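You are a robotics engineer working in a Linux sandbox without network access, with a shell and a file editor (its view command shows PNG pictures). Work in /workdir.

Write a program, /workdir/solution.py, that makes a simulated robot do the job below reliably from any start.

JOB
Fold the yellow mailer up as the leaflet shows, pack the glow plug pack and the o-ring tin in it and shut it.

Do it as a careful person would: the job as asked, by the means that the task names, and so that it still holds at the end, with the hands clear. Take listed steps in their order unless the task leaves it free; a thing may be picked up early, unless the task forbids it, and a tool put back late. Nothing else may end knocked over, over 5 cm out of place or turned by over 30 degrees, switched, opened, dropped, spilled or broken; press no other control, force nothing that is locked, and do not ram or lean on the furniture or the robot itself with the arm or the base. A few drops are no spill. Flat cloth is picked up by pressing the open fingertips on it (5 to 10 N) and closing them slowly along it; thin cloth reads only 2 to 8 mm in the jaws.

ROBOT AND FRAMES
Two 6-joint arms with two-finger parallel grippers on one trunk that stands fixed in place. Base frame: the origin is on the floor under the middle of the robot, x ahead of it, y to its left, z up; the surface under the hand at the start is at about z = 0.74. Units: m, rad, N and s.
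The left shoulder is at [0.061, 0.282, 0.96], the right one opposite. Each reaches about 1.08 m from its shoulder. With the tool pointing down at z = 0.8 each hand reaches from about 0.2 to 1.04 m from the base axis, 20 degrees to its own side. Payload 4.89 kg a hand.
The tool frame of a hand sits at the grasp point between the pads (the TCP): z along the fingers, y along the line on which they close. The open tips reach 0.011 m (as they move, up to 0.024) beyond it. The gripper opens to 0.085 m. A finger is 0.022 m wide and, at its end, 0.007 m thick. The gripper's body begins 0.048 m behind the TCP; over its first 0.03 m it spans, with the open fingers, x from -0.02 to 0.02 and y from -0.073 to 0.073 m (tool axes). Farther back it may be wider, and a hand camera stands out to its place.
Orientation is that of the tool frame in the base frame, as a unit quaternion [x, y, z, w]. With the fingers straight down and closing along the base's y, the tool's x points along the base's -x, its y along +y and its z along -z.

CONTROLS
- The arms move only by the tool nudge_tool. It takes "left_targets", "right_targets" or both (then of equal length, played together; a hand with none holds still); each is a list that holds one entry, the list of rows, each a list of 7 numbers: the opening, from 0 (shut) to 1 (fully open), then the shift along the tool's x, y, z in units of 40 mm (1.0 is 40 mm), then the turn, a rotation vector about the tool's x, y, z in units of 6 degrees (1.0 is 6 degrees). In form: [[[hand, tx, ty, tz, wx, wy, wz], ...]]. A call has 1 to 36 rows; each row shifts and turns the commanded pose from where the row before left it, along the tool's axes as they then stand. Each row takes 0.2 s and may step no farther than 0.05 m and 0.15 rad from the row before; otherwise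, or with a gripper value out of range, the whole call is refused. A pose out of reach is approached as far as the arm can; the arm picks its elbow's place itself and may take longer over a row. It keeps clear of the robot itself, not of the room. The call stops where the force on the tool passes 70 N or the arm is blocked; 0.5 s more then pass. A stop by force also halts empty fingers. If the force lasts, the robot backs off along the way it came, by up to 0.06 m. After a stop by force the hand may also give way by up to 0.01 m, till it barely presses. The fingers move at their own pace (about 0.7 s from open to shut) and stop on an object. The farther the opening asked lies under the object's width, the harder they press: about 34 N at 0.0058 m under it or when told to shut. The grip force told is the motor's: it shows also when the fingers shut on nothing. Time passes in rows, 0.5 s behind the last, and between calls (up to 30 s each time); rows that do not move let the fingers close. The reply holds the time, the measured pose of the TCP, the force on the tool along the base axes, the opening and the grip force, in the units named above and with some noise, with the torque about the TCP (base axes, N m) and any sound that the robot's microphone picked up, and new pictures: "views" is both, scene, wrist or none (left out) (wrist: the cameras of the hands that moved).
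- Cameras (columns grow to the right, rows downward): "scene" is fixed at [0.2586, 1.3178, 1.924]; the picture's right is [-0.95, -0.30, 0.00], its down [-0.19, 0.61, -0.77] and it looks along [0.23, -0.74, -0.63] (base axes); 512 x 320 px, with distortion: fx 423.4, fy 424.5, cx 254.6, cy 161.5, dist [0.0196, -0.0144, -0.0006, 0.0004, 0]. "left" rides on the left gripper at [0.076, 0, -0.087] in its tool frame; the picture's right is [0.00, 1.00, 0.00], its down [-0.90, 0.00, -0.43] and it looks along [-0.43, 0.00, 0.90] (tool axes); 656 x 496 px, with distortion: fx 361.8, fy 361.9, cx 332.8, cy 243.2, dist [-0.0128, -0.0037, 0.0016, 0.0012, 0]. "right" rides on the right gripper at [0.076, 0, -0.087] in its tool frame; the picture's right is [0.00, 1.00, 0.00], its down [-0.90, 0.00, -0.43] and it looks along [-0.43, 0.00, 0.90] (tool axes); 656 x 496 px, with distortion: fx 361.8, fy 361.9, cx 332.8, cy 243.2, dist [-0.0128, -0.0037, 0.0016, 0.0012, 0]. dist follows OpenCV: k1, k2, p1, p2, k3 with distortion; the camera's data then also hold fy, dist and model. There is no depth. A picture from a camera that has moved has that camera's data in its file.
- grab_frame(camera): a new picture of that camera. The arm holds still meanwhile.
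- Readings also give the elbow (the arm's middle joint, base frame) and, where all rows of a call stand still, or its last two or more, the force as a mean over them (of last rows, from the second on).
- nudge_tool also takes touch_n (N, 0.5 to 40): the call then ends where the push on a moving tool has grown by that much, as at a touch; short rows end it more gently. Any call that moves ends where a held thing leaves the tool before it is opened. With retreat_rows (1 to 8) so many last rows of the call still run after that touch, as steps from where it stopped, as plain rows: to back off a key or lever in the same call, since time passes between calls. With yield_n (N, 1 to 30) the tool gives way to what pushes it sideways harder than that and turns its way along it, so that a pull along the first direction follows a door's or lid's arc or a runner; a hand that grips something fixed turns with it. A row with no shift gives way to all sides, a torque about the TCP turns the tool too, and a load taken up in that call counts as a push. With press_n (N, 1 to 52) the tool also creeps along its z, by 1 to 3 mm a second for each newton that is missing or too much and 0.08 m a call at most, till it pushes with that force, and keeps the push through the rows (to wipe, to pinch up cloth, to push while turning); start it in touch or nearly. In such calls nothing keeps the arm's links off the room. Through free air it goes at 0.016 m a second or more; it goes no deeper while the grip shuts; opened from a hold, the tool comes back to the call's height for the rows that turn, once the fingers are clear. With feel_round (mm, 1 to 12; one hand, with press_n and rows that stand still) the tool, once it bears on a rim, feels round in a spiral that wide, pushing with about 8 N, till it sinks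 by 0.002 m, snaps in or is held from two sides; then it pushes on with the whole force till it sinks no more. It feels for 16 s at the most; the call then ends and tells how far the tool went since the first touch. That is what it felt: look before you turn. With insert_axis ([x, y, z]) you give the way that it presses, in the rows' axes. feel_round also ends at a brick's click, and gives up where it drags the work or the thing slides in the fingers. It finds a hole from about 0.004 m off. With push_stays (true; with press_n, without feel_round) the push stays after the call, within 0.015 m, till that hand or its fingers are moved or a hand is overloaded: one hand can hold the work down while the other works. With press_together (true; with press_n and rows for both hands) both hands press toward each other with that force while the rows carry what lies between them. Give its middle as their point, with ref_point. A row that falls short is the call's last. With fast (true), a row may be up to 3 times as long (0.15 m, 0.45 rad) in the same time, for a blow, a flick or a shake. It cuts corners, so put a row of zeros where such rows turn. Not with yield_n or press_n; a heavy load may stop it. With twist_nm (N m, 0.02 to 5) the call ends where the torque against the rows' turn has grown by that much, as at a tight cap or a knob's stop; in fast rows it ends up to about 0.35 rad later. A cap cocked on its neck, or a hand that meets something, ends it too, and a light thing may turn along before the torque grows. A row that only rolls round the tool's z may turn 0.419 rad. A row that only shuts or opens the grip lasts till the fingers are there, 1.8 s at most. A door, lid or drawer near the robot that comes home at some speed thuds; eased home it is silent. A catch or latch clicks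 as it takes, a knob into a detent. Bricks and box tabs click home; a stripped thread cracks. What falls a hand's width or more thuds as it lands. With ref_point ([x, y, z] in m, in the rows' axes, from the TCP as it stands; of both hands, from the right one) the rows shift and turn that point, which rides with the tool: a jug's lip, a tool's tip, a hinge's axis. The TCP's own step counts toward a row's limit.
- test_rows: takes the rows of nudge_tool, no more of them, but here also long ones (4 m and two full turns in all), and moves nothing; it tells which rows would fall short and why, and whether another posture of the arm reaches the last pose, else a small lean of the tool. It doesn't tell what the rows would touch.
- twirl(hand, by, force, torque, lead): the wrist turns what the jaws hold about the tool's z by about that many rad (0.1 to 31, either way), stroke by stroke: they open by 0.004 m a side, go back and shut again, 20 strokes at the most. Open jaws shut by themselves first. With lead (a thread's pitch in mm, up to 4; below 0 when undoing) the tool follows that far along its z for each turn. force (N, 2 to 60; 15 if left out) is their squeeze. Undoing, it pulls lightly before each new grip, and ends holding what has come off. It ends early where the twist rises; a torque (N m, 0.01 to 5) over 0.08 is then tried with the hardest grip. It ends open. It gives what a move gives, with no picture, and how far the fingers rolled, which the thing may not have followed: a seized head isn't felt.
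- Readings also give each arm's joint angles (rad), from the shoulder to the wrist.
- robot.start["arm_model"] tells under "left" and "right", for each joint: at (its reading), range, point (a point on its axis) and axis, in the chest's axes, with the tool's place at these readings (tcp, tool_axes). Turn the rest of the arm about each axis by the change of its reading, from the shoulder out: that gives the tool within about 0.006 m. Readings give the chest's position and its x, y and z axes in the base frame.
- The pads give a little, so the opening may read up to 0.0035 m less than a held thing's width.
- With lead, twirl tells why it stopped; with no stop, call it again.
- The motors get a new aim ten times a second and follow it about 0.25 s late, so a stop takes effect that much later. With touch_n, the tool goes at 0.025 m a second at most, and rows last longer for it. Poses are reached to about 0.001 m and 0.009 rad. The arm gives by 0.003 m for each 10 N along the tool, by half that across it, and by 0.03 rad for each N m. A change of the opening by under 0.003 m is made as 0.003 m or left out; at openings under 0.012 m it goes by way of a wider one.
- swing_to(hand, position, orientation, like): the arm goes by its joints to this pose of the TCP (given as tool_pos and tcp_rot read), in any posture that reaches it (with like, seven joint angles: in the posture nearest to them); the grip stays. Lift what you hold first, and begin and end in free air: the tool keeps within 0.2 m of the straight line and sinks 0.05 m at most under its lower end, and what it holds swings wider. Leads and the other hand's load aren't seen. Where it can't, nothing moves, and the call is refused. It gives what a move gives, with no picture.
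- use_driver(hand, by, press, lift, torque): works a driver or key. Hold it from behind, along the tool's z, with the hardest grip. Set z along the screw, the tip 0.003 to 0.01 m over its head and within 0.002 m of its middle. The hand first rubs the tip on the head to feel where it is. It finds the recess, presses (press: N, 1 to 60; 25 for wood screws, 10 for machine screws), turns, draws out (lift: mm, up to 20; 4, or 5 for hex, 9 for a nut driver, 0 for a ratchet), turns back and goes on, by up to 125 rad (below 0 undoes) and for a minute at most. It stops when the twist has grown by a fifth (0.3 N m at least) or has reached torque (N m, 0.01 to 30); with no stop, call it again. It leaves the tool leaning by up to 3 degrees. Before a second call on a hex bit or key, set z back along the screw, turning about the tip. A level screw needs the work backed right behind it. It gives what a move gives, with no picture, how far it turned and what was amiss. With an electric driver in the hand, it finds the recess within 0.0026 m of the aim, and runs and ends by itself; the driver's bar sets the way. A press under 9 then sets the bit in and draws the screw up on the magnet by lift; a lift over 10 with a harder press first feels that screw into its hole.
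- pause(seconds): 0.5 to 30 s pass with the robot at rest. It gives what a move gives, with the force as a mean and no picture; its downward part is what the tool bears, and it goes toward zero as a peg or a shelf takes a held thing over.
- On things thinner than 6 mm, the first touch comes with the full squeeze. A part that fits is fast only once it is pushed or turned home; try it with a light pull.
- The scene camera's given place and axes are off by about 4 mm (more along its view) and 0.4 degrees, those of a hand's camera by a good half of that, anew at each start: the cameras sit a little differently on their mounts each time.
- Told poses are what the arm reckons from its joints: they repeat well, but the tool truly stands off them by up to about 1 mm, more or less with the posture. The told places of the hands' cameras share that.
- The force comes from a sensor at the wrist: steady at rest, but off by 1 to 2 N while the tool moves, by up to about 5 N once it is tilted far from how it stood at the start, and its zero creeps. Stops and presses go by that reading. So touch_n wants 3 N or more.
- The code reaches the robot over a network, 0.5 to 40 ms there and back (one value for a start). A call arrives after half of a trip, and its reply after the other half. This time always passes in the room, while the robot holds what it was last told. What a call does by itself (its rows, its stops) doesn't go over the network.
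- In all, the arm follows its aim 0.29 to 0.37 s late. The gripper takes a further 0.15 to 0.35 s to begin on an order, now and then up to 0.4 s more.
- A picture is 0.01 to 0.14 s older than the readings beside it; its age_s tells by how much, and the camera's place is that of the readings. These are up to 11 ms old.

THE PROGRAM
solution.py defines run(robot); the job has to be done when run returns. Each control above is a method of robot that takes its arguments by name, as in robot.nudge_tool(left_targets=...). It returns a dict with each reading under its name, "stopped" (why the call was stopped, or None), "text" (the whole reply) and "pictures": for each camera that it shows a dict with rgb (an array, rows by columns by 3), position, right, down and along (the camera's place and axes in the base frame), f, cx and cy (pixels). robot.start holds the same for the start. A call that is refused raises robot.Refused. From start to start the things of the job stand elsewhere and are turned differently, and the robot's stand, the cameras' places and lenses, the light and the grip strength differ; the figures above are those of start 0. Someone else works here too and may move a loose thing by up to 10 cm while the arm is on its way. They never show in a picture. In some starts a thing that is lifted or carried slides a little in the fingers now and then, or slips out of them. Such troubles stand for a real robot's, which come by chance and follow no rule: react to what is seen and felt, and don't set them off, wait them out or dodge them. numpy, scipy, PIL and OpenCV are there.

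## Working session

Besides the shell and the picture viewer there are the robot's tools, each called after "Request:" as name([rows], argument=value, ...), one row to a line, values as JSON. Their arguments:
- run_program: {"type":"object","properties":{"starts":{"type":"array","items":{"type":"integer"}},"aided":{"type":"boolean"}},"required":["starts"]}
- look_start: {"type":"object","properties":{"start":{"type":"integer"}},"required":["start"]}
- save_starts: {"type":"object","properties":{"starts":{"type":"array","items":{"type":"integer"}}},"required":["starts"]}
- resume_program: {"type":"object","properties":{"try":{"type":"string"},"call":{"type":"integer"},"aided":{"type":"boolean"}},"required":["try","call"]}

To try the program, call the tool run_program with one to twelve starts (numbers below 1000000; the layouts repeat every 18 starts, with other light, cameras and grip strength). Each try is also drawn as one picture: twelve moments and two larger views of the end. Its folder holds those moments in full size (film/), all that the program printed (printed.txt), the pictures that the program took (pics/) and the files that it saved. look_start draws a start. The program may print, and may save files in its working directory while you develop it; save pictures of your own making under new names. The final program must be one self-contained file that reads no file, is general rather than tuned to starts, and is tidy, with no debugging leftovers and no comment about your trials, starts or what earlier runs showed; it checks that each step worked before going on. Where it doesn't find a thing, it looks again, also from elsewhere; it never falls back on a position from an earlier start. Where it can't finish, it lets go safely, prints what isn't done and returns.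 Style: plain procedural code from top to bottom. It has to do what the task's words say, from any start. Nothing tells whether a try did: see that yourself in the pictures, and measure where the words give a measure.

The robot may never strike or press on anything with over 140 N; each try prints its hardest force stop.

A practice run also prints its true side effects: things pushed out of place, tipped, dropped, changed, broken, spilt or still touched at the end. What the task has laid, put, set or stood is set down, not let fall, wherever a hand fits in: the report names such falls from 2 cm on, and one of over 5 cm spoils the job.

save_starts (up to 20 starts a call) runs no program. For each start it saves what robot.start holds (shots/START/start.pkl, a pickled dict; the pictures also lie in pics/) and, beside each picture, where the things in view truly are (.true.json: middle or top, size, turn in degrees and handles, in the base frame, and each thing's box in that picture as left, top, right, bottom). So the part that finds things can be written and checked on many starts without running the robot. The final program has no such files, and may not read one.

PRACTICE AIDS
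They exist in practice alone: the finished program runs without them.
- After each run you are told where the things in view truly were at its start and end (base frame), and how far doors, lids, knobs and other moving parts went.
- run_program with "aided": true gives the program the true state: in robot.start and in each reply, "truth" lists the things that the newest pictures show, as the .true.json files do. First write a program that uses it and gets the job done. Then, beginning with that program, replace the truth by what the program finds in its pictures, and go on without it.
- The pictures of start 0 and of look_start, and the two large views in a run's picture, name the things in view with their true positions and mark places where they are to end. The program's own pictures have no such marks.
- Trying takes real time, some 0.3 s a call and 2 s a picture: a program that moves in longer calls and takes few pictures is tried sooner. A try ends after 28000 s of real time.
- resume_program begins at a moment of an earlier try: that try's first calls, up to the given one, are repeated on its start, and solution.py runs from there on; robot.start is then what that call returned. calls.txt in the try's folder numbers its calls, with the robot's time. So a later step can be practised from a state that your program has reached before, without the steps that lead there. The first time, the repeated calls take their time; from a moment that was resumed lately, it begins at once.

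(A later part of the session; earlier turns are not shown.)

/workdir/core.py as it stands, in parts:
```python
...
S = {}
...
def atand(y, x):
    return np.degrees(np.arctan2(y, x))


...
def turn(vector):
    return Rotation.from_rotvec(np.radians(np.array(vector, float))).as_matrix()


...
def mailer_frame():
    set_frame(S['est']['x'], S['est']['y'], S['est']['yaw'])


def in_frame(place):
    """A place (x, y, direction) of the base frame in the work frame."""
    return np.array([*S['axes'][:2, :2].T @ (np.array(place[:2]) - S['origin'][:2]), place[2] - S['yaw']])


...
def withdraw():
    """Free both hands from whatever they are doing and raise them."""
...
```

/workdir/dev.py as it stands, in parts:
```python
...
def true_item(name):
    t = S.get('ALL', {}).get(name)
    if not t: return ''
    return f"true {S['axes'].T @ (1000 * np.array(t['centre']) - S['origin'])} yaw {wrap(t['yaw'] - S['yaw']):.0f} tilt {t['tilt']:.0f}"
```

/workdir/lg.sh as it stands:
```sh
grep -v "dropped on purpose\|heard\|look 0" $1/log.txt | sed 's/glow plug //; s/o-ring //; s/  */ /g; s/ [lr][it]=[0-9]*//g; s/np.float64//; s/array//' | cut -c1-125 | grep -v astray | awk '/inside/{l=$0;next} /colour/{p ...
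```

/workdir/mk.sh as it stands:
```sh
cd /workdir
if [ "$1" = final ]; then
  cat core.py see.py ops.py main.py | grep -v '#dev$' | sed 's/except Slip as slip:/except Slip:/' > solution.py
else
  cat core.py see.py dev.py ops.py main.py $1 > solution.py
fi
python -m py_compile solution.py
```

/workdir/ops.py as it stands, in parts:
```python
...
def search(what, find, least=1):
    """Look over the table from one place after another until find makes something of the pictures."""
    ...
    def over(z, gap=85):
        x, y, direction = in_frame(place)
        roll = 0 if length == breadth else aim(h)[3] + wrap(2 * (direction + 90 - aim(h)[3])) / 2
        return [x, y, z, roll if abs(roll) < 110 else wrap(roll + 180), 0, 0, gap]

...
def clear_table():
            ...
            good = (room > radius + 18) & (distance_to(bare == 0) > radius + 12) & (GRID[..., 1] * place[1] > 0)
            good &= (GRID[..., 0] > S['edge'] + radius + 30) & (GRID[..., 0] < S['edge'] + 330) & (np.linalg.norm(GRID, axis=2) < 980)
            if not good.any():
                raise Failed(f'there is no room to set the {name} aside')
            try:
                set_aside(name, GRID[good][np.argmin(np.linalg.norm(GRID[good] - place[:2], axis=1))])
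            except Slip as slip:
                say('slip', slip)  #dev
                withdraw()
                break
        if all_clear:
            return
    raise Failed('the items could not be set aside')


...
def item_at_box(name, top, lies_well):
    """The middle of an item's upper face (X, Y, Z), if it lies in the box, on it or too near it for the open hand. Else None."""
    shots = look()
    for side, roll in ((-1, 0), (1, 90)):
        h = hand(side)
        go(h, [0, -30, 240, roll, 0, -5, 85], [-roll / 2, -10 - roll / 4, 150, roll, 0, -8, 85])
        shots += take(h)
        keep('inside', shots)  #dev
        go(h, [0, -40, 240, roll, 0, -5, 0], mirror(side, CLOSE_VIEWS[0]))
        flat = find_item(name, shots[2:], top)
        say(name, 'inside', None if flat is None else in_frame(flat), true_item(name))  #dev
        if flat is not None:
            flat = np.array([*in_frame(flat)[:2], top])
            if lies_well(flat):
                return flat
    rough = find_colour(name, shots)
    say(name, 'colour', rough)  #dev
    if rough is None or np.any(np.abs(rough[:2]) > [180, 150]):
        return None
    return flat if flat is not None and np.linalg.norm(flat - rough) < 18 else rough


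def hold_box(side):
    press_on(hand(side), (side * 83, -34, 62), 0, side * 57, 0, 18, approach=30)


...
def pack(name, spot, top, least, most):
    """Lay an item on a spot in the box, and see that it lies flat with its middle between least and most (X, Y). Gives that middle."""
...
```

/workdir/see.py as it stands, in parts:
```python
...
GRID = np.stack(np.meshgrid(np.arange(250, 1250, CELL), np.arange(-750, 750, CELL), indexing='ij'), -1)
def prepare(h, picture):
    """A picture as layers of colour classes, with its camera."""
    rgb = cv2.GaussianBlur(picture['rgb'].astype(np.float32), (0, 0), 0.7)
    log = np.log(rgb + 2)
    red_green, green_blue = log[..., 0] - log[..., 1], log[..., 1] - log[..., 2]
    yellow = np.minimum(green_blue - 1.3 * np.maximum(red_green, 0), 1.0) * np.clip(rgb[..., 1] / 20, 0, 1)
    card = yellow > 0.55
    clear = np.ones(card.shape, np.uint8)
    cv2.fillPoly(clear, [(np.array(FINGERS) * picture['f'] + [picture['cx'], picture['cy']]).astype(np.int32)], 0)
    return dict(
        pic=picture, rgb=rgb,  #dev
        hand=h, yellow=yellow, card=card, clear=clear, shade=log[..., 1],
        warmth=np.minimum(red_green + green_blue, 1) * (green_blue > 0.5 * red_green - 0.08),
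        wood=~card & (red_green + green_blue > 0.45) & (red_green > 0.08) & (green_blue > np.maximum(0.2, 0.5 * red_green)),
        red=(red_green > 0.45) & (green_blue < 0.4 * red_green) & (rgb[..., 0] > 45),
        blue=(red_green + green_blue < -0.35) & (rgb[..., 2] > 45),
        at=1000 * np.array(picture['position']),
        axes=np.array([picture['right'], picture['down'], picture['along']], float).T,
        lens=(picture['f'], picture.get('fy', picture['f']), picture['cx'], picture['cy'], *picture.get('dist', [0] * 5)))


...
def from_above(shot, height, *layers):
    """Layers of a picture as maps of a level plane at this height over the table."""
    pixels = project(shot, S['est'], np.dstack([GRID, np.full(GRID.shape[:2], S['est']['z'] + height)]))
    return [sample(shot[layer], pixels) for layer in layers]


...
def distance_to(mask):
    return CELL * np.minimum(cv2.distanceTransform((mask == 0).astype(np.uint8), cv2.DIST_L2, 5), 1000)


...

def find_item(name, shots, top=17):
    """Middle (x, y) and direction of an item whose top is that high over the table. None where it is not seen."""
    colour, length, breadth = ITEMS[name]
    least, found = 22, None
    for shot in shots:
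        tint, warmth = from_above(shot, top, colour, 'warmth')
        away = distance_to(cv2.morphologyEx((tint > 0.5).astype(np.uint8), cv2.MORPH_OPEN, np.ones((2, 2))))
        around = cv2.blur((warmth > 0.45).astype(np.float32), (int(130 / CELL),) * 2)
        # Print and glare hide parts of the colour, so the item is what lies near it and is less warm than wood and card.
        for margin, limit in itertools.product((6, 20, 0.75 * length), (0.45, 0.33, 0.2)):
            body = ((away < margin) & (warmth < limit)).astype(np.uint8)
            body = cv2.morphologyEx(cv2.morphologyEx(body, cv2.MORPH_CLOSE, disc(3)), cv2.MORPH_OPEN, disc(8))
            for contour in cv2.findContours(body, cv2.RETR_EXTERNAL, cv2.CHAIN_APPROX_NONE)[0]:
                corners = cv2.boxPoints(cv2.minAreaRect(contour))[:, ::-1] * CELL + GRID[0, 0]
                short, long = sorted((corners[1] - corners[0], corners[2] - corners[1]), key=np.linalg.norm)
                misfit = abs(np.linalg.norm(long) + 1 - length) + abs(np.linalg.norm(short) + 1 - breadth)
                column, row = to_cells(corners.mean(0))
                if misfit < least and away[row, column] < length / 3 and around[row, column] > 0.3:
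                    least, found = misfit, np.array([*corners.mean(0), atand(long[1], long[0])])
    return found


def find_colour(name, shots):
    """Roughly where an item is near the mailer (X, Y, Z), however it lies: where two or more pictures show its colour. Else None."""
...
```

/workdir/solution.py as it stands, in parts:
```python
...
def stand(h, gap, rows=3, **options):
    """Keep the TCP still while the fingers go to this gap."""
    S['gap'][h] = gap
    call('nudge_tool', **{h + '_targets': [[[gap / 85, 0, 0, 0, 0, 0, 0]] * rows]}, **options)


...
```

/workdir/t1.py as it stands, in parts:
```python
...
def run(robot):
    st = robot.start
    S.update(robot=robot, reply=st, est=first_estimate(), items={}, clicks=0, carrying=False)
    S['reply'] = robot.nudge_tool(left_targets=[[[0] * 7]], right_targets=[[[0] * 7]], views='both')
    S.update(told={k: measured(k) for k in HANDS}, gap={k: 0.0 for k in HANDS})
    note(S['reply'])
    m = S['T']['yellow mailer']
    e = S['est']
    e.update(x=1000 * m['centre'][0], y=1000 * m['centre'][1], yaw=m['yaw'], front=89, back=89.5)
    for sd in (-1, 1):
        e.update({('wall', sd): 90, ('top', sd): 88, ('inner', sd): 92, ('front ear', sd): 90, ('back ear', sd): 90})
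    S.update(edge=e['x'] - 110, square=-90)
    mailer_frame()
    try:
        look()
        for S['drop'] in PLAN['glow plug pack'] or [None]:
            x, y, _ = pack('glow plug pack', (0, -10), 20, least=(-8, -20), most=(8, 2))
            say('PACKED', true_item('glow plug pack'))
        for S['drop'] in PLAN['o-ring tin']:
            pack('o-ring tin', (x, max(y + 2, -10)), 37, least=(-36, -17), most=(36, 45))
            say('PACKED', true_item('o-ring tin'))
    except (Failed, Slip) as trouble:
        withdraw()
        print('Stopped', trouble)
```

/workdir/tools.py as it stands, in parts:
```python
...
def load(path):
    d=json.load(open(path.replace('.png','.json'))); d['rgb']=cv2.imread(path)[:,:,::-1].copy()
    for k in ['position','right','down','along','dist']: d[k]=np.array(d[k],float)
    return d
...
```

View /workdir/tmp/m.png

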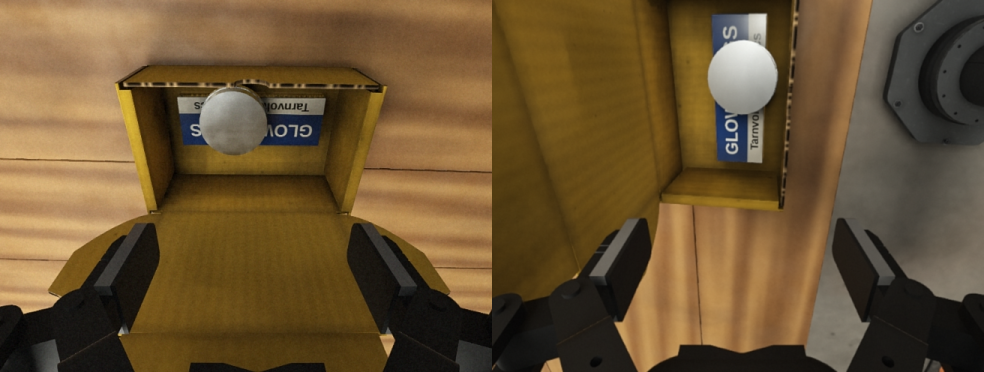

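```bash
cd /workdir && python - <<'E'
s=open('see.py').read()
s=s.replace('''        blue=(red_green + green_blue < -0.35) & (rgb[..., 2] > 45),
''','''        blue=(red_green + green_blue < -0.35) & (rgb[..., 2] > 45),
        grey=(np.abs(red_green + green_blue - 0.05) < 0.35) & (rgb[..., 1] > 70),
''')
s=s.replace('''def find_item(name, shots, top=17):''','''def find_upturned_tin(shots, top):
    """A tin that has turned over in or beside the box, as a bare grey disc that is wider than the pack. Else None."""
    local = (GRID - [S['est']['x'], S['est']['y']]) @ turn([0, 0, S['est']['yaw']])[:2, :2]
    near = np.all(np.abs(local) < [280, 70], 2)
    for shot in shots:
        radius = distance_to(from_above(shot, top, 'grey')[0] < 0.5) * near
        if 23.5 < radius.max() < 35:
            return np.array([*GRID.reshape(-1, 2)[radius.argmax()], 0])
    return None


def find_item(name, shots, top=17):''')
s=s.replace('''                    least, found = misfit, np.array([*corners.mean(0), atand(long[1], long[0])])
    return found
''','''                    least, found = misfit, np.array([*corners.mean(0), atand(long[1], long[0])])
    if found is None and name == S['lost'] == 'o-ring tin':
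        return find_upturned_tin(shots, top)
    return found
''')
open('see.py','w').write(s)
s=open('ops.py').read()
s=s.replace('''            withdraw()
        place = item_at_box(''','''            S['lost'] = name
            withdraw()
        place = item_at_box(''')
open('ops.py','w').write(s)
for f in ('main.py','t1.py'):
    s=open(f).read(); s=s.replace("clicks=0, carrying=False)","clicks=0, carrying=False, lost=None)"); open(f,'w').write(s)
E
cat > tmp/fu.py <<'E'
import sys,glob,pickle,time
exec(open('/workdir/core.py').read()+open('/workdir/see.py').read()+open('/workdir/dev.py').read())
neg=[]
for f in sorted(glob.glob('/workdir/runs/*/k*inside.pkl')+glob.glob('/workdir/runs/*/k*item.pkl')+glob.glob('/workdir/runs/*/k*lost.pkl')):
    d=pickle.load(open(f,'rb'))
    if d['est'].get(('wall',1),0)<80: continue
    S['est']=d['est']; mailer_frame(); S['ALL']=d['truth']
    shots=[prepare(s['hand'],{**s['pic'],'rgb':cv2.imdecode(s['pic']['rgb'],1)}) for s in (d['shots'] if 'lost' in f else d['shots'][-1:])]
    local = (GRID - [S['est']['x'], S['est']['y']]) @ turn([0, 0, S['est']['yaw']])[:2, :2]
    near = np.all(np.abs(local) < [280, 70], 2)
    top=37 if 'inside' in f else 17
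    r=[round(float((distance_to(from_above(s, top, 'grey')[0] < 0.5) * near).max()),1) for s in shots]
    if d['truth'].get('o-ring tin',{}).get('tilt',0)>90:
        p=find_upturned_tin(shots,top)
        print('flipped',f[14:],r,None if p is None else in_frame(p)[:2],true_item('o-ring tin'))
    else: neg.append((max(r),f[14:]))
print(len(neg),sorted(neg)[-6:])
E
python tmp/fu.py
```

```text
flipped 060_start132/k43_inside.pkl [23.0] None true [152.8 -30.1   8. ] yaw 36 tilt 180
flipped 060_start132/k44_inside.pkl [15.5] None true [152.8 -30.1   8. ] yaw 36 tilt 180
flipped 060_start132/k45_lost.pkl [27.5, 27.0, 19.0, 21.5, 0.0, 25.5, 27.0, 27.0] [150.8 -29.9] true [152.8 -30.1   8. ] yaw 36 tilt 180
flipped 066_start132/k34_inside.pkl [23.5] None true [ 13.1 -16.3  28. ] yaw 45 tilt 180
flipped 066_start132/k35_inside.pkl [25.0] [ 15.6 -17.8] true [ 13.1 -16.3  28. ] yaw 45 tilt 180
flipped 066_start132/k36_lost.pkl [27.5, 27.0, 27.0, 25.5, 0.0, 0.0, 27.5, 26.0] [ 23.2 -15.5] true [ 13.1 -16.3  28. ] yaw 45 tilt 180
341 [(62.0, '064_start132/k23_inside.pkl'), (62.0, '064_start132/k29_inside.pkl'), (62.5, '065_start132/k18_inside.pkl'), (62.5, '065_start132/k21_inside.pkl'), (62.5, '065_start132/k24_inside.pkl'), (64.9, '064_start132/k35_inside.pkl')]
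```

```bash
cd /workdir && python - <<'E'
s=open('see.py').read()
s=s.replace('''    near = np.all(np.abs(local) < [280, 70], 2)
''','''    near = np.all(np.abs(local) < [300, 90], 2) & (GRID[..., 0] > S['edge'] + 10)
''').replace('''distance_to(from_above(shot, top, 'grey')[0] < 0.5) * near
        if 23.5 <''','''distance_to(from_above(shot, top, 'grey')[0] * near < 0.5)
        if 22.6 <''')
open('see.py','w').write(s)
s=open('tmp/fu.py').read()
s=s.replace("    near = np.all(np.abs(local) < [280, 70], 2)\n","    S['edge']=round((S['est']['x']-105)/50)*50\n    near = np.all(np.abs(local) < [300, 90], 2) & (GRID[..., 0] > S['edge'] + 10)\n")
s=s.replace("[0] < 0.5) * near)","[0] * near < 0.5))").replace("sorted(neg)[-6:]","sorted(neg)[-12:]")
open('tmp/fu.py','w').write(s)
E
python tmp/fu.py
```

```text
flipped 060_start132/k43_inside.pkl [23.0] [137.5 -35.6] true [152.8 -30.1   8. ] yaw 36 tilt 180
flipped 060_start132/k44_inside.pkl [7.5] None true [152.8 -30.1   8. ] yaw 36 tilt 180
flipped 060_start132/k45_lost.pkl [27.5, 27.0, 19.0, 21.5, 0.0, 25.5, 27.0, 27.0] [150.8 -29.9] true [152.8 -30.1   8. ] yaw 36 tilt 180
flipped 066_start132/k34_inside.pkl [23.5] [ 13.1 -17.8] true [ 13.1 -16.3  28. ] yaw 45 tilt 180
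flipped 066_start132/k35_inside.pkl [25.0] [ 15.6 -17.8] true [ 13.1 -16.3  28. ] yaw 45 tilt 180
flipped 066_start132/k36_lost.pkl [27.5, 27.0, 27.0, 25.5, 0.0, 0.0, 27.5, 26.0] [ 23.2 -15.5] true [ 13.1 -16.3  28. ] yaw 45 tilt 180
341 [(12.5, '065_start132/k09_inside.pkl'), (13.0, '032_start1/k24_item.pkl'), (13.0, '032_start1/k25_item.pkl'), (13.5, '032_start9/k15_item.pkl'), (13.5, '032_start9/k20_item.pkl'), (13.5, '063_start132/k06_inside.pkl'), (16.0, '064_start132/k14_item.pkl'), (20.0, '044_start28/k14_item.pkl'), (22.5, '060_start132/k10_item.pkl'), (22.5, '061_start132/k19_item.pkl'), (22.5, '064_start132/k13_item.pkl'), (23.0, '062_start132/k22_item.pkl')]
```

```bash
cd /workdir && python - <<'E'
s=open('ops.py').read()
old=s[s.index("    if rough is None or np.any(np.abs(rough[:2]) > [180, 150]):"):s.index("def hold_box")]
new='''    place = flat if rough is None or flat is not None and np.linalg.norm(flat - rough) < 18 else rough
    return place if place is not None and np.all(np.abs(place[:2]) < [180, 150]) else None


'''
s=s.replace(old,new)
open('ops.py','w').write(s)
import re
s=open('t1.py').read()
s=re.sub(r"PLAN = .*","PLAN = {'glow plug pack': [[-95, -35]], 'o-ring tin': [[80], [62], [62], [100]]}",s)
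open('t1.py','w').write(s)
E
sh mk.sh t1.py
```

```text
(no output)
```

Request:
resume_program(try="059_start131", call=221, aided=true)

```text
start 131: the program ran to its end; ended at 977 s after 291 calls; force stops 0; side effects: oring tin was dropped, not set down; glow plug pack was let fall 4 cm into its place; o-ring tin was let fall 6 cm into its place; picture: runs/067_start131/film.png
truly, at the start (base frame, m): yellow mailer middle [0.752, -0.023, 0.741], turned -56.0 degrees; glow plug pack middle [0.845, 0.436, 0.748], turned 34.0 degrees; yellow mailer inside top [0.756, -0.021, 0.743], turned -56.0 degrees; o-ring tin middle [0.734, -0.261, 0.748], turned 47.0 degrees; yellow mailer right front ear middle [0.745, -0.153, 0.741], turned to -0.0 degrees (shut 90.0, open 0.0); yellow mailer front wall middle [0.686, -0.069, 0.741], turned to 0.0 degrees (shut 90.0, open 0.0); yellow mailer right outer wall middle [0.816, -0.116, 0.741], turned to -0.0 degrees (shut 90.0, open 0.0); yellow mailer right wall top middle [0.835, -0.143, 0.741], turned to -0.0 degrees (shut 90.0, open 0.0); yellow mailer left front ear middle [0.629, 0.016, 0.741], turned to -0.0 degrees (shut 90.0, open 0.0); yellow mailer right inner wall middle [0.853, -0.17, 0.741], turned to -0.0 degrees (shut 90.0, open 0.0); yellow mailer left inner wall middle [0.652, 0.123, 0.741], turned to -0.0 degrees (shut 90.0, open 0.0); yellow mailer left wall top middle [0.67, 0.097, 0.741], turned to -0.0 degrees (shut 90.0, open 0.0); yellow mailer left outer wall middle [0.688, 0.07, 0.741], turned to -0.0 degrees (shut 90.0, open 0.0); yellow mailer left back ear middle [0.76, 0.106, 0.741], turned to 0.0 degrees (shut 90.0, open 0.0); yellow mailer right back ear middle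 [0.876, -0.063, 0.741], turned to 0.0 degrees (shut 90.0, open 0.0); yellow mailer back wall middle [0.819, 0.023, 0.741], turned to -0.0 degrees (shut 90.0, open 0.0)
truly, at the end (base frame, m): yellow mailer middle [0.659, -0.002, 0.741], turned -86.0 degrees; glow plug pack middle [0.648, 0.002, 0.751], turned 94.0 degrees; yellow mailer inside top [0.663, -0.002, 0.743], turned -86.0 degrees; o-ring tin middle [0.646, -0.102, 0.767], turned -4.0 degrees; yellow mailer tuck flap middle [0.709, 0.001, 0.926], turned to 1.1 degrees (shut 90.0, open 0.0); yellow mailer left lid wing middle [0.704, 0.095, 0.851], turned to -1.2 degrees (shut 90.0, open 0.0); yellow mailer right lid wing middle [0.716, -0.092, 0.851], turned to 0.0 degrees (shut 90.0, open 0.0); yellow mailer lid middle [0.71, 0.001, 0.85], turned to -0.3 degrees (shut 90.0, open 0.0); yellow mailer left wall top middle [0.654, 0.078, 0.8], turned to 92.1 degrees (shut 90.0, open 0.0); yellow mailer right wall top middle [0.664, -0.082, 0.8], turned to 94.0 degrees (shut 90.0, open 0.0); yellow mailer left outer wall middle [0.654, 0.082, 0.771], turned to 89.5 degrees (shut 90.0, open 0.0); yellow mailer left inner wall middle [0.654, 0.074, 0.772], turned to 87.2 degrees (shut 90.0, open 0.0); yellow mailer right outer wall middle [0.664, -0.085, 0.771], turned to 89.5 degrees (shut 90.0, open 0.0); yellow mailer right inner wall middle [0.664, -0.078, 0.771], turned to 85.3 degrees (shut 90.0, open 0.0); yellow mailer front wall middle [0.607, -0.005, 0.771], turned to 89.5 degrees (shut 90.0, open 0.0)
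truly, parts that move: yellow mailer right front ear turns from 90 (shut) to 0 (open) degrees: -0 at the start, -10 to 146.7 on the way, 89.4 at the end; yellow mailer front wall turns from 90 (shut) to 0 (open) degrees: 0 at the start, -2.5 to 139.6 on the way, 89.5 at the end; yellow mailer right outer wall turns from 90 (shut) to 0 (open) degrees: -0 at the start, -0 to 90.4 on the way, 89.5 at the end; yellow mailer right wall top turns from 90 (shut) to 0 (open) degrees: -0 at the start, -0 to 98.8 on the way, 94 at the end; yellow mailer left front ear turns from 90 (shut) to 0 (open) degrees: -0 at the start, -10 to 146.9 on the way, 89.4 at the end; yellow mailer right inner wall turns from 90 (shut) to 0 (open) degrees: -0 at the start, -0 to 105.1 on the way, 85.3 at the end; yellow mailer left inner wall turns from 90 (shut) to 0 (open) degrees: -0 at the start, -0 to 112 on the way, 87.2 at the end; yellow mailer left wall top turns from 90 (shut) to 0 (open) degrees: -0 at the start, -0 to 94.6 on the way, 92.1 at the end
Stopped the o-ring tin was not found
```

```bash
cd /workdir && sh lg.sh $(ls -d runs/* | tail -1); cp final_v3.py solution.py
```

```text
[15] pack [843.1 435.3 33. ] grip 42.0 5.8
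[19] DROP at -95 true [-117.5 -5.7 44. ] yaw 179 tilt 39
[32] pack inside None true [-120.5 -6.9 44. ] yaw 179 tilt 39
[32] pack colour [-106.8 -5.8 40.8]
[35] slid l:[-135 -3 35] F[0.3 0.8 0.4] w0.0
[46] pack inside [-166.5 -8.3 185.9] true [-146.6 -3.4 8. ] yaw 180 tilt 0
[46] pack colour [-155.8 -15.1 21.8]
[50] slid l:[-219 -5 20] F[ 5.3 0.3 12.8] w0.0
[61] pack inside [-191.1 -3.6 182.1] true [-200.3 -1.5 8. ] yaw 180 tilt 0
[61] pack colour [-180.8 -13.2 20.3]
[72] pack [639.5 197.4 93.6] grip 41.6 6.1
[76] DROP at -35 true [-30.7 -12.7 42. ] yaw 178 tilt 32
[89] pack inside None true [-30. -12.8 42. ] yaw 178 tilt 32
[89] pack colour [-43. -12.9 35.8]
[95] slid l:[-40 -7 29] F[0. 0.6 0. ] w0.0
[107] pack inside [-14.4 -14.9 178.8] true [-15. -11.9 11. ] yaw 179 tilt 0
[107] pack colour [ -5.6 -18.8 20.6]
[114] slid l:[-1 -8 22] F[-3.1 -0.9 5. ] w0.0
[123] PACKED true [-5.3 -8.2 11. ] yaw 180 tilt 0
[134] tin [ 735. -350. 45.] grip 52.8 2.5
[138] DROP at 80 true [ 80.5 -14.5 70. ] yaw 135 tilt 4
[151] tin inside [ 98.6 6.2 175.8] true [ 79.8 -14.5 70. ] yaw 135 tilt 4
[151] tin colour [ 86.8 -10.1 67.6]
[154] slid r:[135 -5 26] F[ 0.3 -0.1 -0.3] w0.0
[165] tin inside [138.2 -18.7 86. ] true [151.4 -9.1 8. ] yaw 39 tilt 180
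[165] tin colour None
[169] slid r:[214 -13 20] F[-0.2 1.5 9.6] w0.0
[180] tin inside None true [206.5 -8.9 8. ] yaw 42 tilt 180
[180] tin colour None
[191] tin [ 660. -212.5 0. ] grip 52.8 2.1
[195] down r:[-4 -9 26] F[ 0.4 -0.4 -0.5] w52.8
[206] PACKED true [-3.9 -8.2 28. ] yaw 45 tilt 180
[212] DROP at 62 true [ 26.7 -13.5 28. ] yaw 132 tilt 0
[222] PACKED true [ 26.9 -13.5 28. ] yaw 132 tilt 0
[228] DROP at 62 true [ 37.4 -20.3 28. ] yaw 55 tilt 180
[241] tin inside [ 37.9 -19.1 85.9] true [ 37.3 -20.1 28. ] yaw 55 tilt 180
[241] tin colour None
[248] slid r:[-4 -8 38] F[ 3.1 -1.7 6.9] w0.0
[260] PACKED true [ -4. -11.3 28. ] yaw 55 tilt 180
[266] DROP at 100 true [ 97.8 -17.4 27. ] yaw 82 tilt 96
[279] tin inside None true [ 98.3 -17.4 27. ] yaw 82 tilt 96
[279] tin colour None
```

```bash
cd /workdir && python - <<'E'
import glob,re,collections
D=collections.defaultdict(list)
for f in sorted(glob.glob('runs/*/log.txt')):
    if int(f[5:8])<36: continue
    for l in open(f):
        m=re.search(r'(pack|tin) \[.*grip ([\d.]+) ([\d.-]+)',l)
        if m: D[m[1]].append((float(m[3]),float(m[2]),f[5:-8].replace('_start','/')))
for k,v in D.items():
    v.sort(); print(k,len(v),v[:9],v[-2:])
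E
```

```text
pack 37 [(5.4, 41.6, '041/28'), (5.5, 41.6, '044/28'), (5.7, 42.1, '044/28'), (5.8, 42.0, '067/131'), (6.1, 41.4, '045/53'), (6.1, 41.6, '067/131'), (6.8, 42.0, '045/44'), (7.0, 42.0, '045/44'), (7.3, 41.4, '045/53')] [(10.8, 41.7, '041/29'), (11.3, 41.5, '044/25')]
tin 43 [(0.1, 51.2, '055/120'), (2.1, 52.8, '067/131'), (2.5, 52.8, '067/131'), (2.7, 52.9, '045/40'), (2.9, 52.9, '045/40'), (2.9, 52.9, '045/40'), (2.9, 53.3, '045/53'), (3.0, 52.9, '045/40'), (3.2, 52.9, '045/40')] [(20.7, 53.2, '041/29'), (20.9, 53.1, '045/47')]
```

```bash
cd /workdir && grep -n "tin\|slip" runs/055_start120/log.txt | cut -c1-120 | head; python - <<'E'
import glob,json,re,collections
D=collections.defaultdict(set)
for f in glob.glob('shots/*/pics/*.true.json'):
    j=json.load(open(f)); j=j if isinstance(j,list) else j.get('things',j.get('truth'))
    for t in j:
        if t['name'] in('o-ring tin','glow plug pack'): D[t['name'],str(t.get('size'))].add(int(f.split('/')[1]))
for k,v in D.items(): print(k,len(v))
R=collections.defaultdict(list)
for f in sorted(glob.glob('runs/*/log.txt')):
    if int(f[5:8])<36: continue
    for l in open(f):
        m=re.search(r'(pack|tin) \[.*grip ([\d.]+) ([\d.-]+)',l)
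        if m: R[f.split('start')[1].split('/')[0]].append(f'{m[1][0]}{m[2]}/{m[3]}')
for k,v in R.items(): print(k,*v[:5])
E
grep -n "breadth" ops.py
```

```text
4:[29] o-ring tin [ 731.2 -175.     0. ] grip 53.2 19.8
40:[252] o-ring tin [ 726.2 -353.8    0. ] grip 51.2 0.1
41:[252] slip the jaws missed the o-ring tin
43:[262] o-ring tin inside None
44:[265] o-ring tin inside None
45:[276] o-ring tin [ 706.2 -431.2    0. ] grip 53.2 20.2
48:[288] o-ring tin inside [  0.3 -10.1 223.6]
('glow plug pack', '[0.118, 0.042, 0.017]') 18
('o-ring tin', '[0.054, 0.054, 0.017]') 18
21 p41.4/8.0
23 t53.1/17.2 t53.1/17.2 p41.5/7.5 t52.8/17.1
25 t53.2/17.9 t53.2/18.5 p41.5/11.3 t53.2/18.6
28 p41.6/5.4 p42.1/5.7 p41.6/5.5 t53.2/18.1
29 p41.7/10.8 t53.2/20.7
30 t53.2/17.4
40 t53.1/3.6 p41.6/7.4 t52.9/2.9 t52.9/3.0 t52.9/2.7
44 p42.0/6.8 t53.2/17.3 p42.0/7.0 t53.2/17.6 t53.2/17.3
47 p41.6/10.0 t53.1/17.6 p41.6/10.5 t53.1/20.9
48 t53.2/17.6 p42.0/9.4 p41.6/9.3 t53.2/17.1 t52.8/18.6
49 p41.5/9.6 p41.5/9.9 t53.1/17.6
50 p42.0/9.2 t52.8/18.3 p42.0/9.0 t52.8/18.3 t53.2/17.9
52 p41.4/8.2 t53.3/17.8 p41.4/7.7 t53.3/17.0
53 p41.4/6.1 p41.4/7.3 t53.3/2.9 t52.9/3.6
103 p41.6/10.3
120 t53.2/19.8 p41.7/9.2 t51.2/0.1 t53.2/20.2
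132 p41.6/9.1 p41.6/9.2 t53.6/17.7 t53.2/18.0 t53.6/17.7
131 p42.0/5.8 p41.6/6.1 t52.8/2.5 t52.8/2.1
91:    h, (_, length, breadth) = hand(side), ITEMS[name]
95:        roll = 0 if length == breadth else aim(h)[3] + wrap(2 * (direction + 90 - aim(h)[3])) / 2
108:    go(h, over(35, breadth + 26))
109:    go(h, over(7, breadth + 26), touch_n=6)
110:    go(h, *[over(7, breadth + 5)] * 3, *[over(7, breadth - 3)] * 4)
112:    if not holds_item(h) or width(h) > breadth + 4:
```

```bash
cd /workdir && python - <<'E'
s=open('ops.py').read()
s=s.replace('''*[over(7, breadth - 3)] * 4)
''','''*[over(7, breadth - 3)] * 4)
    if S['reply'][h + '_gripper_force'] < 4:
        stand(h, breadth - 6, 4)
''')
open('ops.py','w').write(s)
E
sh mk.sh final && cp solution.py final_v4.py; grep -nE "say\(|show\(|keep\(|compare\(|note\(|true_item|#dev|pickle|truth|open\(" solution.py; awk 'length>138{print FILENAME": "FNR": "length}' solution.py; python -m pyflakes solution.py 2>&1 | head; sed -n '/^def item_at_box/,/^# ------.*bringing/p' solution.py
cat > pat.py <<'E'
import re,sys,glob
for d in sorted(glob.glob(f'runs/{sys.argv[1]}_*')):
    s=''.join('g' if l.split()[3]=='grab_frame' else '.' for l in open(d+'/calls.txt'))
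    print(d[5:],''.join('D' if len(m)==2 else 's' for m in re.findall('g+',s)))
E
```

```text
python3.13: No module named pyflakes
def item_at_box(name, top, lies_well):
    """The middle of an item's upper face (X, Y, Z), if it lies in the box, on it or too near it for the open hand. Else None."""
    shots = look()
    for side, roll in ((-1, 0), (1, 90)):
        h = hand(side)
        go(h, [0, -30, 240, roll, 0, -5, 85], [-roll / 2, -10 - roll / 4, 150, roll, 0, -8, 85])
        shots += take(h)
        go(h, [0, -40, 240, roll, 0, -5, 0], mirror(side, CLOSE_VIEWS[0]))
        flat = find_item(name, shots[2:], top)
        if flat is not None:
            flat = np.array([*in_frame(flat)[:2], top])
            if lies_well(flat):
                return flat
    rough = find_colour(name, shots)
    place = flat if rough is None or flat is not None and np.linalg.norm(flat - rough) < 18 else rough
    return place if place is not None and np.all(np.abs(place[:2]) < [180, 150]) else None


def hold_box(side):
    press_on(hand(side), (side * 83, -34, 62), 0, side * 57, 0, 18, approach=30)


def slide_item(h, place, goal, lean):
    """Move an item that lies flat under a light press of the fingertips."""
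    go(h, [place[0], place[1] - 25, 230, 0, lean, -8, 0], [*place[:2], 90, 0, lean, -8, 0])
    lower_item(h, place[2])
    shift(h, (0, 0, 2))
    go(h, *[aim(h)] * 4, moved(aim(h), (*(goal - place[:2]), 0)), step=3, press_n=5)


def push_off_wall(h, start, goal, y):
    """Pass over a side wall from start to goal (X), which pushes a leaning item's end off it, and press the item flat."""
    go(h, [start, y - 25, 230, 0, 0, -8, 0], [start, y, 68, 0, 0, -8, 0])
    go(h, [goal, y, 68, 0, 0, -8, 0], step=5, touch_n=10)
    go(h, *[aim(h)] * 22, press_n=5)


def adjust_item(place, spot, top):
    """Bring an item that lies in the box to its spot, and one that lies beside it out to where it can be picked up."""
    side, inside = 1 if place[0] > 0 else -1, np.all(np.abs(place[:2]) < [76, 52])
    h = hand(side)
    if inside:
        hold_box(-side)
    if place[2] > top + 10:
        push_off_wall(h, *side * np.array([135, 40] if inside else [30, 135]), place[1])
    elif inside:
        slide_item(h, place, spot, 0)
    else:
        slide_item(h, place, (side * 225, place[1]), side * 25)
    settle(h)
    lift_off(h)
    shift(h, (0, -30, 170))
    if inside:
        lift_off(hand(-side))


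def pack(name, spot, top, least, most):
    """Lay an item on a spot in the box, and see that it lies flat with its middle between least and most (X, Y). Gives that middle."""
    def lies_well(place):
        return place is not None and np.all(place > (*least, 0)) and np.all(place < (*most, top + 10))

    place = None
    for _ in range(10):
        try:
            if place is None:
                lay_in(name, spot, top)
            else:
                adjust_item(place, spot, top)
        except Slip:
            S['lost'] = name
            withdraw()
        place = item_at_box(name, top, lies_well)
        if lies_well(place):
            return place
    raise Failed(f'the {name} does not lie flat in the box')


# ---------------------------------------------------------------- bringing the blank to the table's edge
```

Request:
run_program(starts=[128,131], aided=false)

```text
start 128: the program ran to its end; ended at 718 s after 361 calls; force stops 0; side effects: none; picture: runs/068_start128/film.png
truly, at the start (base frame, m): yellow mailer middle [0.774, -0.042, 0.741], turned -28.0 degrees; glow plug pack middle [0.842, 0.278, 0.748], turned 177.0 degrees; yellow mailer inside top [0.776, -0.039, 0.743], turned -28.0 degrees; o-ring tin middle [0.583, -0.308, 0.748], turned -119.0 degrees; yellow mailer left inner wall middle [0.617, 0.041, 0.741], turned to -0.0 degrees (shut 90.0, open 0.0); yellow mailer left wall top middle [0.645, 0.026, 0.741], turned to -0.0 degrees (shut 90.0, open 0.0); yellow mailer left back ear middle [0.72, 0.076, 0.741], turned to 0.0 degrees (shut 90.0, open 0.0); yellow mailer left lid wing middle [0.766, 0.143, 0.741], turned to 0.0 degrees (shut 90.0, open 0.0); yellow mailer left outer wall middle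 [0.674, 0.01, 0.741], turned to -0.0 degrees (shut 90.0, open 0.0); yellow mailer left front ear middle [0.646, -0.065, 0.741], turned to -0.0 degrees (shut 90.0, open 0.0); yellow mailer back wall middle [0.812, 0.03, 0.741], turned to -0.0 degrees (shut 90.0, open 0.0); yellow mailer front wall middle [0.736, -0.114, 0.741], turned to 0.0 degrees (shut 90.0, open 0.0); yellow mailer lid middle [0.849, 0.1, 0.741], turned to -0.0 degrees (shut 90.0, open 0.0); yellow mailer right front ear middle [0.828, -0.16, 0.741], turned to -0.0 degrees (shut 90.0, open 0.0); yellow mailer tuck flap middle [0.884, 0.167, 0.741], turned to -0.0 degrees (shut 90.0, open 0.0)
truly, at the end (base frame, m): yellow mailer right wall top middle [0.618, -0.078, 0.8], turned to 94.7 degrees (shut 90.0, open 0.0); yellow mailer left wall top middle [0.598, 0.081, 0.8], turned to 93.4 degrees (shut 90.0, open 0.0); yellow mailer right outer wall middle [0.618, -0.081, 0.771], turned to 89.6 degrees (shut 90.0, open 0.0); yellow mailer right lid wing middle [0.618, -0.07, 0.777], turned to 88.9 degrees (shut 90.0, open 0.0); yellow mailer left outer wall middle [0.598, 0.085, 0.771], turned to 89.5 degrees (shut 90.0, open 0.0); yellow mailer left lid wing middle [0.6, 0.074, 0.777], turned to 88.9 degrees (shut 90.0, open 0.0); yellow mailer right inner wall middle [0.618, -0.074, 0.771], turned to 84.6 degrees (shut 90.0, open 0.0); yellow mailer left inner wall middle [0.599, 0.078, 0.771], turned to 85.9 degrees (shut 90.0, open 0.0); yellow mailer lid middle [0.609, 0.002, 0.799], turned to 90.9 degrees (shut 90.0, open 0.0); yellow mailer tuck flap middle [0.56, -0.004, 0.771], turned to 88.7 degrees (shut 90.0, open 0.0); yellow mailer front wall middle [0.557, -0.005, 0.771], turned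 to 89.4 degrees (shut 90.0, open 0.0); yellow mailer back wall middle [0.659, 0.008, 0.771], turned to 91.0 degrees (shut 90.0, open 0.0)
truly, parts that move: yellow mailer left inner wall turns from 90 (shut) to 0 (open) degrees: -0 at the start, -0 to 109.3 on the way, 85.9 at the end; yellow mailer left wall top turns from 90 (shut) to 0 (open) degrees: -0 at the start, -0 to 94.8 on the way, 93.4 at the end; yellow mailer left back ear turns from 90 (shut) to 0 (open) degrees: 0 at the start, -1.6 to 147.8 on the way, 89.5 at the end; yellow mailer left lid wing turns from 90 (shut) to 0 (open) degrees: 0 at the start, 0 to 147.3 on the way, 88.9 at the end; yellow mailer left outer wall turns from 90 (shut) to 0 (open) degrees: -0 at the start, -0 to 90.5 on the way, 89.5 at the end; yellow mailer left front ear turns from 90 (shut) to 0 (open) degrees: -0 at the start, -4.2 to 147.2 on the way, 89.4 at the end; yellow mailer back wall turns from 90 (shut) to 0 (open) degrees: -0 at the start, -0.1 to 135.1 on the way, 91 at the end; yellow mailer front wall turns from 90 (shut) to 0 (open) degrees: 0 at the start, -2.5 to 136.8 on the way, 89.4 at the end
The mailer is folded, packed and shut.

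start 131: the program ran to its end; ended at 660 s after 326 calls; force stops 0; side effects: none; picture: runs/068_start131/film.png
truly, at the start (base frame, m): yellow mailer middle [0.752, -0.023, 0.741], turned -56.0 degrees; glow plug pack middle [0.845, 0.436, 0.748], turned 34.0 degrees; yellow mailer inside top [0.756, -0.021, 0.743], turned -56.0 degrees; o-ring tin middle [0.734, -0.261, 0.748], turned 47.0 degrees; yellow mailer right front ear middle [0.745, -0.153, 0.741], turned to -0.0 degrees (shut 90.0, open 0.0); yellow mailer front wall middle [0.686, -0.069, 0.741], turned to 0.0 degrees (shut 90.0, open 0.0); yellow mailer right outer wall middle [0.816, -0.116, 0.741], turned to -0.0 degrees (shut 90.0, open 0.0); yellow mailer right wall top middle [0.835, -0.143, 0.741], turned to -0.0 degrees (shut 90.0, open 0.0); yellow mailer left front ear middle [0.629, 0.016, 0.741], turned to -0.0 degrees (shut 90.0, open 0.0); yellow mailer right inner wall middle [0.853, -0.17, 0.741], turned to -0.0 degrees (shut 90.0, open 0.0); yellow mailer left inner wall middle [0.652, 0.123, 0.741], turned to -0.0 degrees (shut 90.0, open 0.0); yellow mailer left wall top middle [0.67, 0.097, 0.741], turned to -0.0 degrees (shut 90.0, open 0.0); yellow mailer left outer wall middle [0.688, 0.07, 0.741], turned to -0.0 degrees (shut 90.0, open 0.0); yellow mailer left back ear middle [0.76, 0.106, 0.741], turned to 0.0 degrees (shut 90.0, open 0.0); yellow mailer right back ear middle [0.876, -0.063, 0.741], turned to 0.0 degrees (shut 90.0, open 0.0); yellow mailer back wall middle [0.819, 0.023, 0.741], turned to -0.0 degrees (shut 90.0, open 0.0)
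truly, at the end (base frame, m): yellow mailer left wall top middle [0.657, 0.081, 0.8], turned to 92.5 degrees (shut 90.0, open 0.0); yellow mailer right wall top middle [0.668, -0.079, 0.8], turned to 94.0 degrees (shut 90.0, open 0.0); yellow mailer left outer wall middle [0.657, 0.084, 0.771], turned to 89.5 degrees (shut 90.0, open 0.0); yellow mailer left lid wing middle [0.659, 0.073, 0.777], turned to 89.0 degrees (shut 90.0, open 0.0); yellow mailer right outer wall middle [0.668, -0.082, 0.771], turned to 89.6 degrees (shut 90.0, open 0.0); yellow mailer left inner wall middle [0.657, 0.077, 0.772], turned to 86.8 degrees (shut 90.0, open 0.0); yellow mailer right lid wing middle [0.669, -0.071, 0.777], turned to 89.0 degrees (shut 90.0, open 0.0); yellow mailer right inner wall middle [0.668, -0.075, 0.771], turned to 85.3 degrees (shut 90.0, open 0.0); yellow mailer lid middle [0.663, 0.001, 0.798], turned to 91.5 degrees (shut 90.0, open 0.0); yellow mailer front wall middle [0.611, -0.002, 0.771], turned to 89.3 degrees (shut 90.0, open 0.0); yellow mailer tuck flap middle [0.614, -0.002, 0.77], turned to 88.0 degrees (shut 90.0, open 0.0); yellow mailer back wall middle [0.714, 0.005, 0.771], turned to 91.1 degrees (shut 90.0, open 0.0)
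truly, parts that move: yellow mailer right front ear turns from 90 (shut) to 0 (open) degrees: -0 at the start, -11.6 to 145.3 on the way, 89.4 at the end; yellow mailer front wall turns from 90 (shut) to 0 (open) degrees: 0 at the start, -2.6 to 140.4 on the way, 89.3 at the end; yellow mailer right outer wall turns from 90 (shut) to 0 (open) degrees: -0 at the start, -0 to 90.4 on the way, 89.6 at the end; yellow mailer right wall top turns from 90 (shut) to 0 (open) degrees: -0 at the start, -0 to 99 on the way, 94 at the end; yellow mailer left front ear turns from 90 (shut) to 0 (open) degrees: -0 at the start, -11.6 to 147.9 on the way, 89.4 at the end; yellow mailer right inner wall turns from 90 (shut) to 0 (open) degrees: -0 at the start, -0 to 105.4 on the way, 85.3 at the end; yellow mailer left inner wall turns from 90 (shut) to 0 (open) degrees: -0 at the start, -0 to 111.4 on the way, 86.8 at the end; yellow mailer left wall top turns from 90 (shut) to 0 (open) degrees: -0 at the start, -0 to 95 on the way, 92.5 at the end
The mailer is folded, packed and shut.
```

```bash
cd /workdir && python pat.py 068
```

```text
068_start128 DDDDDDDssssDDDDDDDDDDDDDssDsssDssDssDsDDDD
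068_start131 DDDDDDDssDDDDDDDDDDDDDssDsssDsDDDD
```

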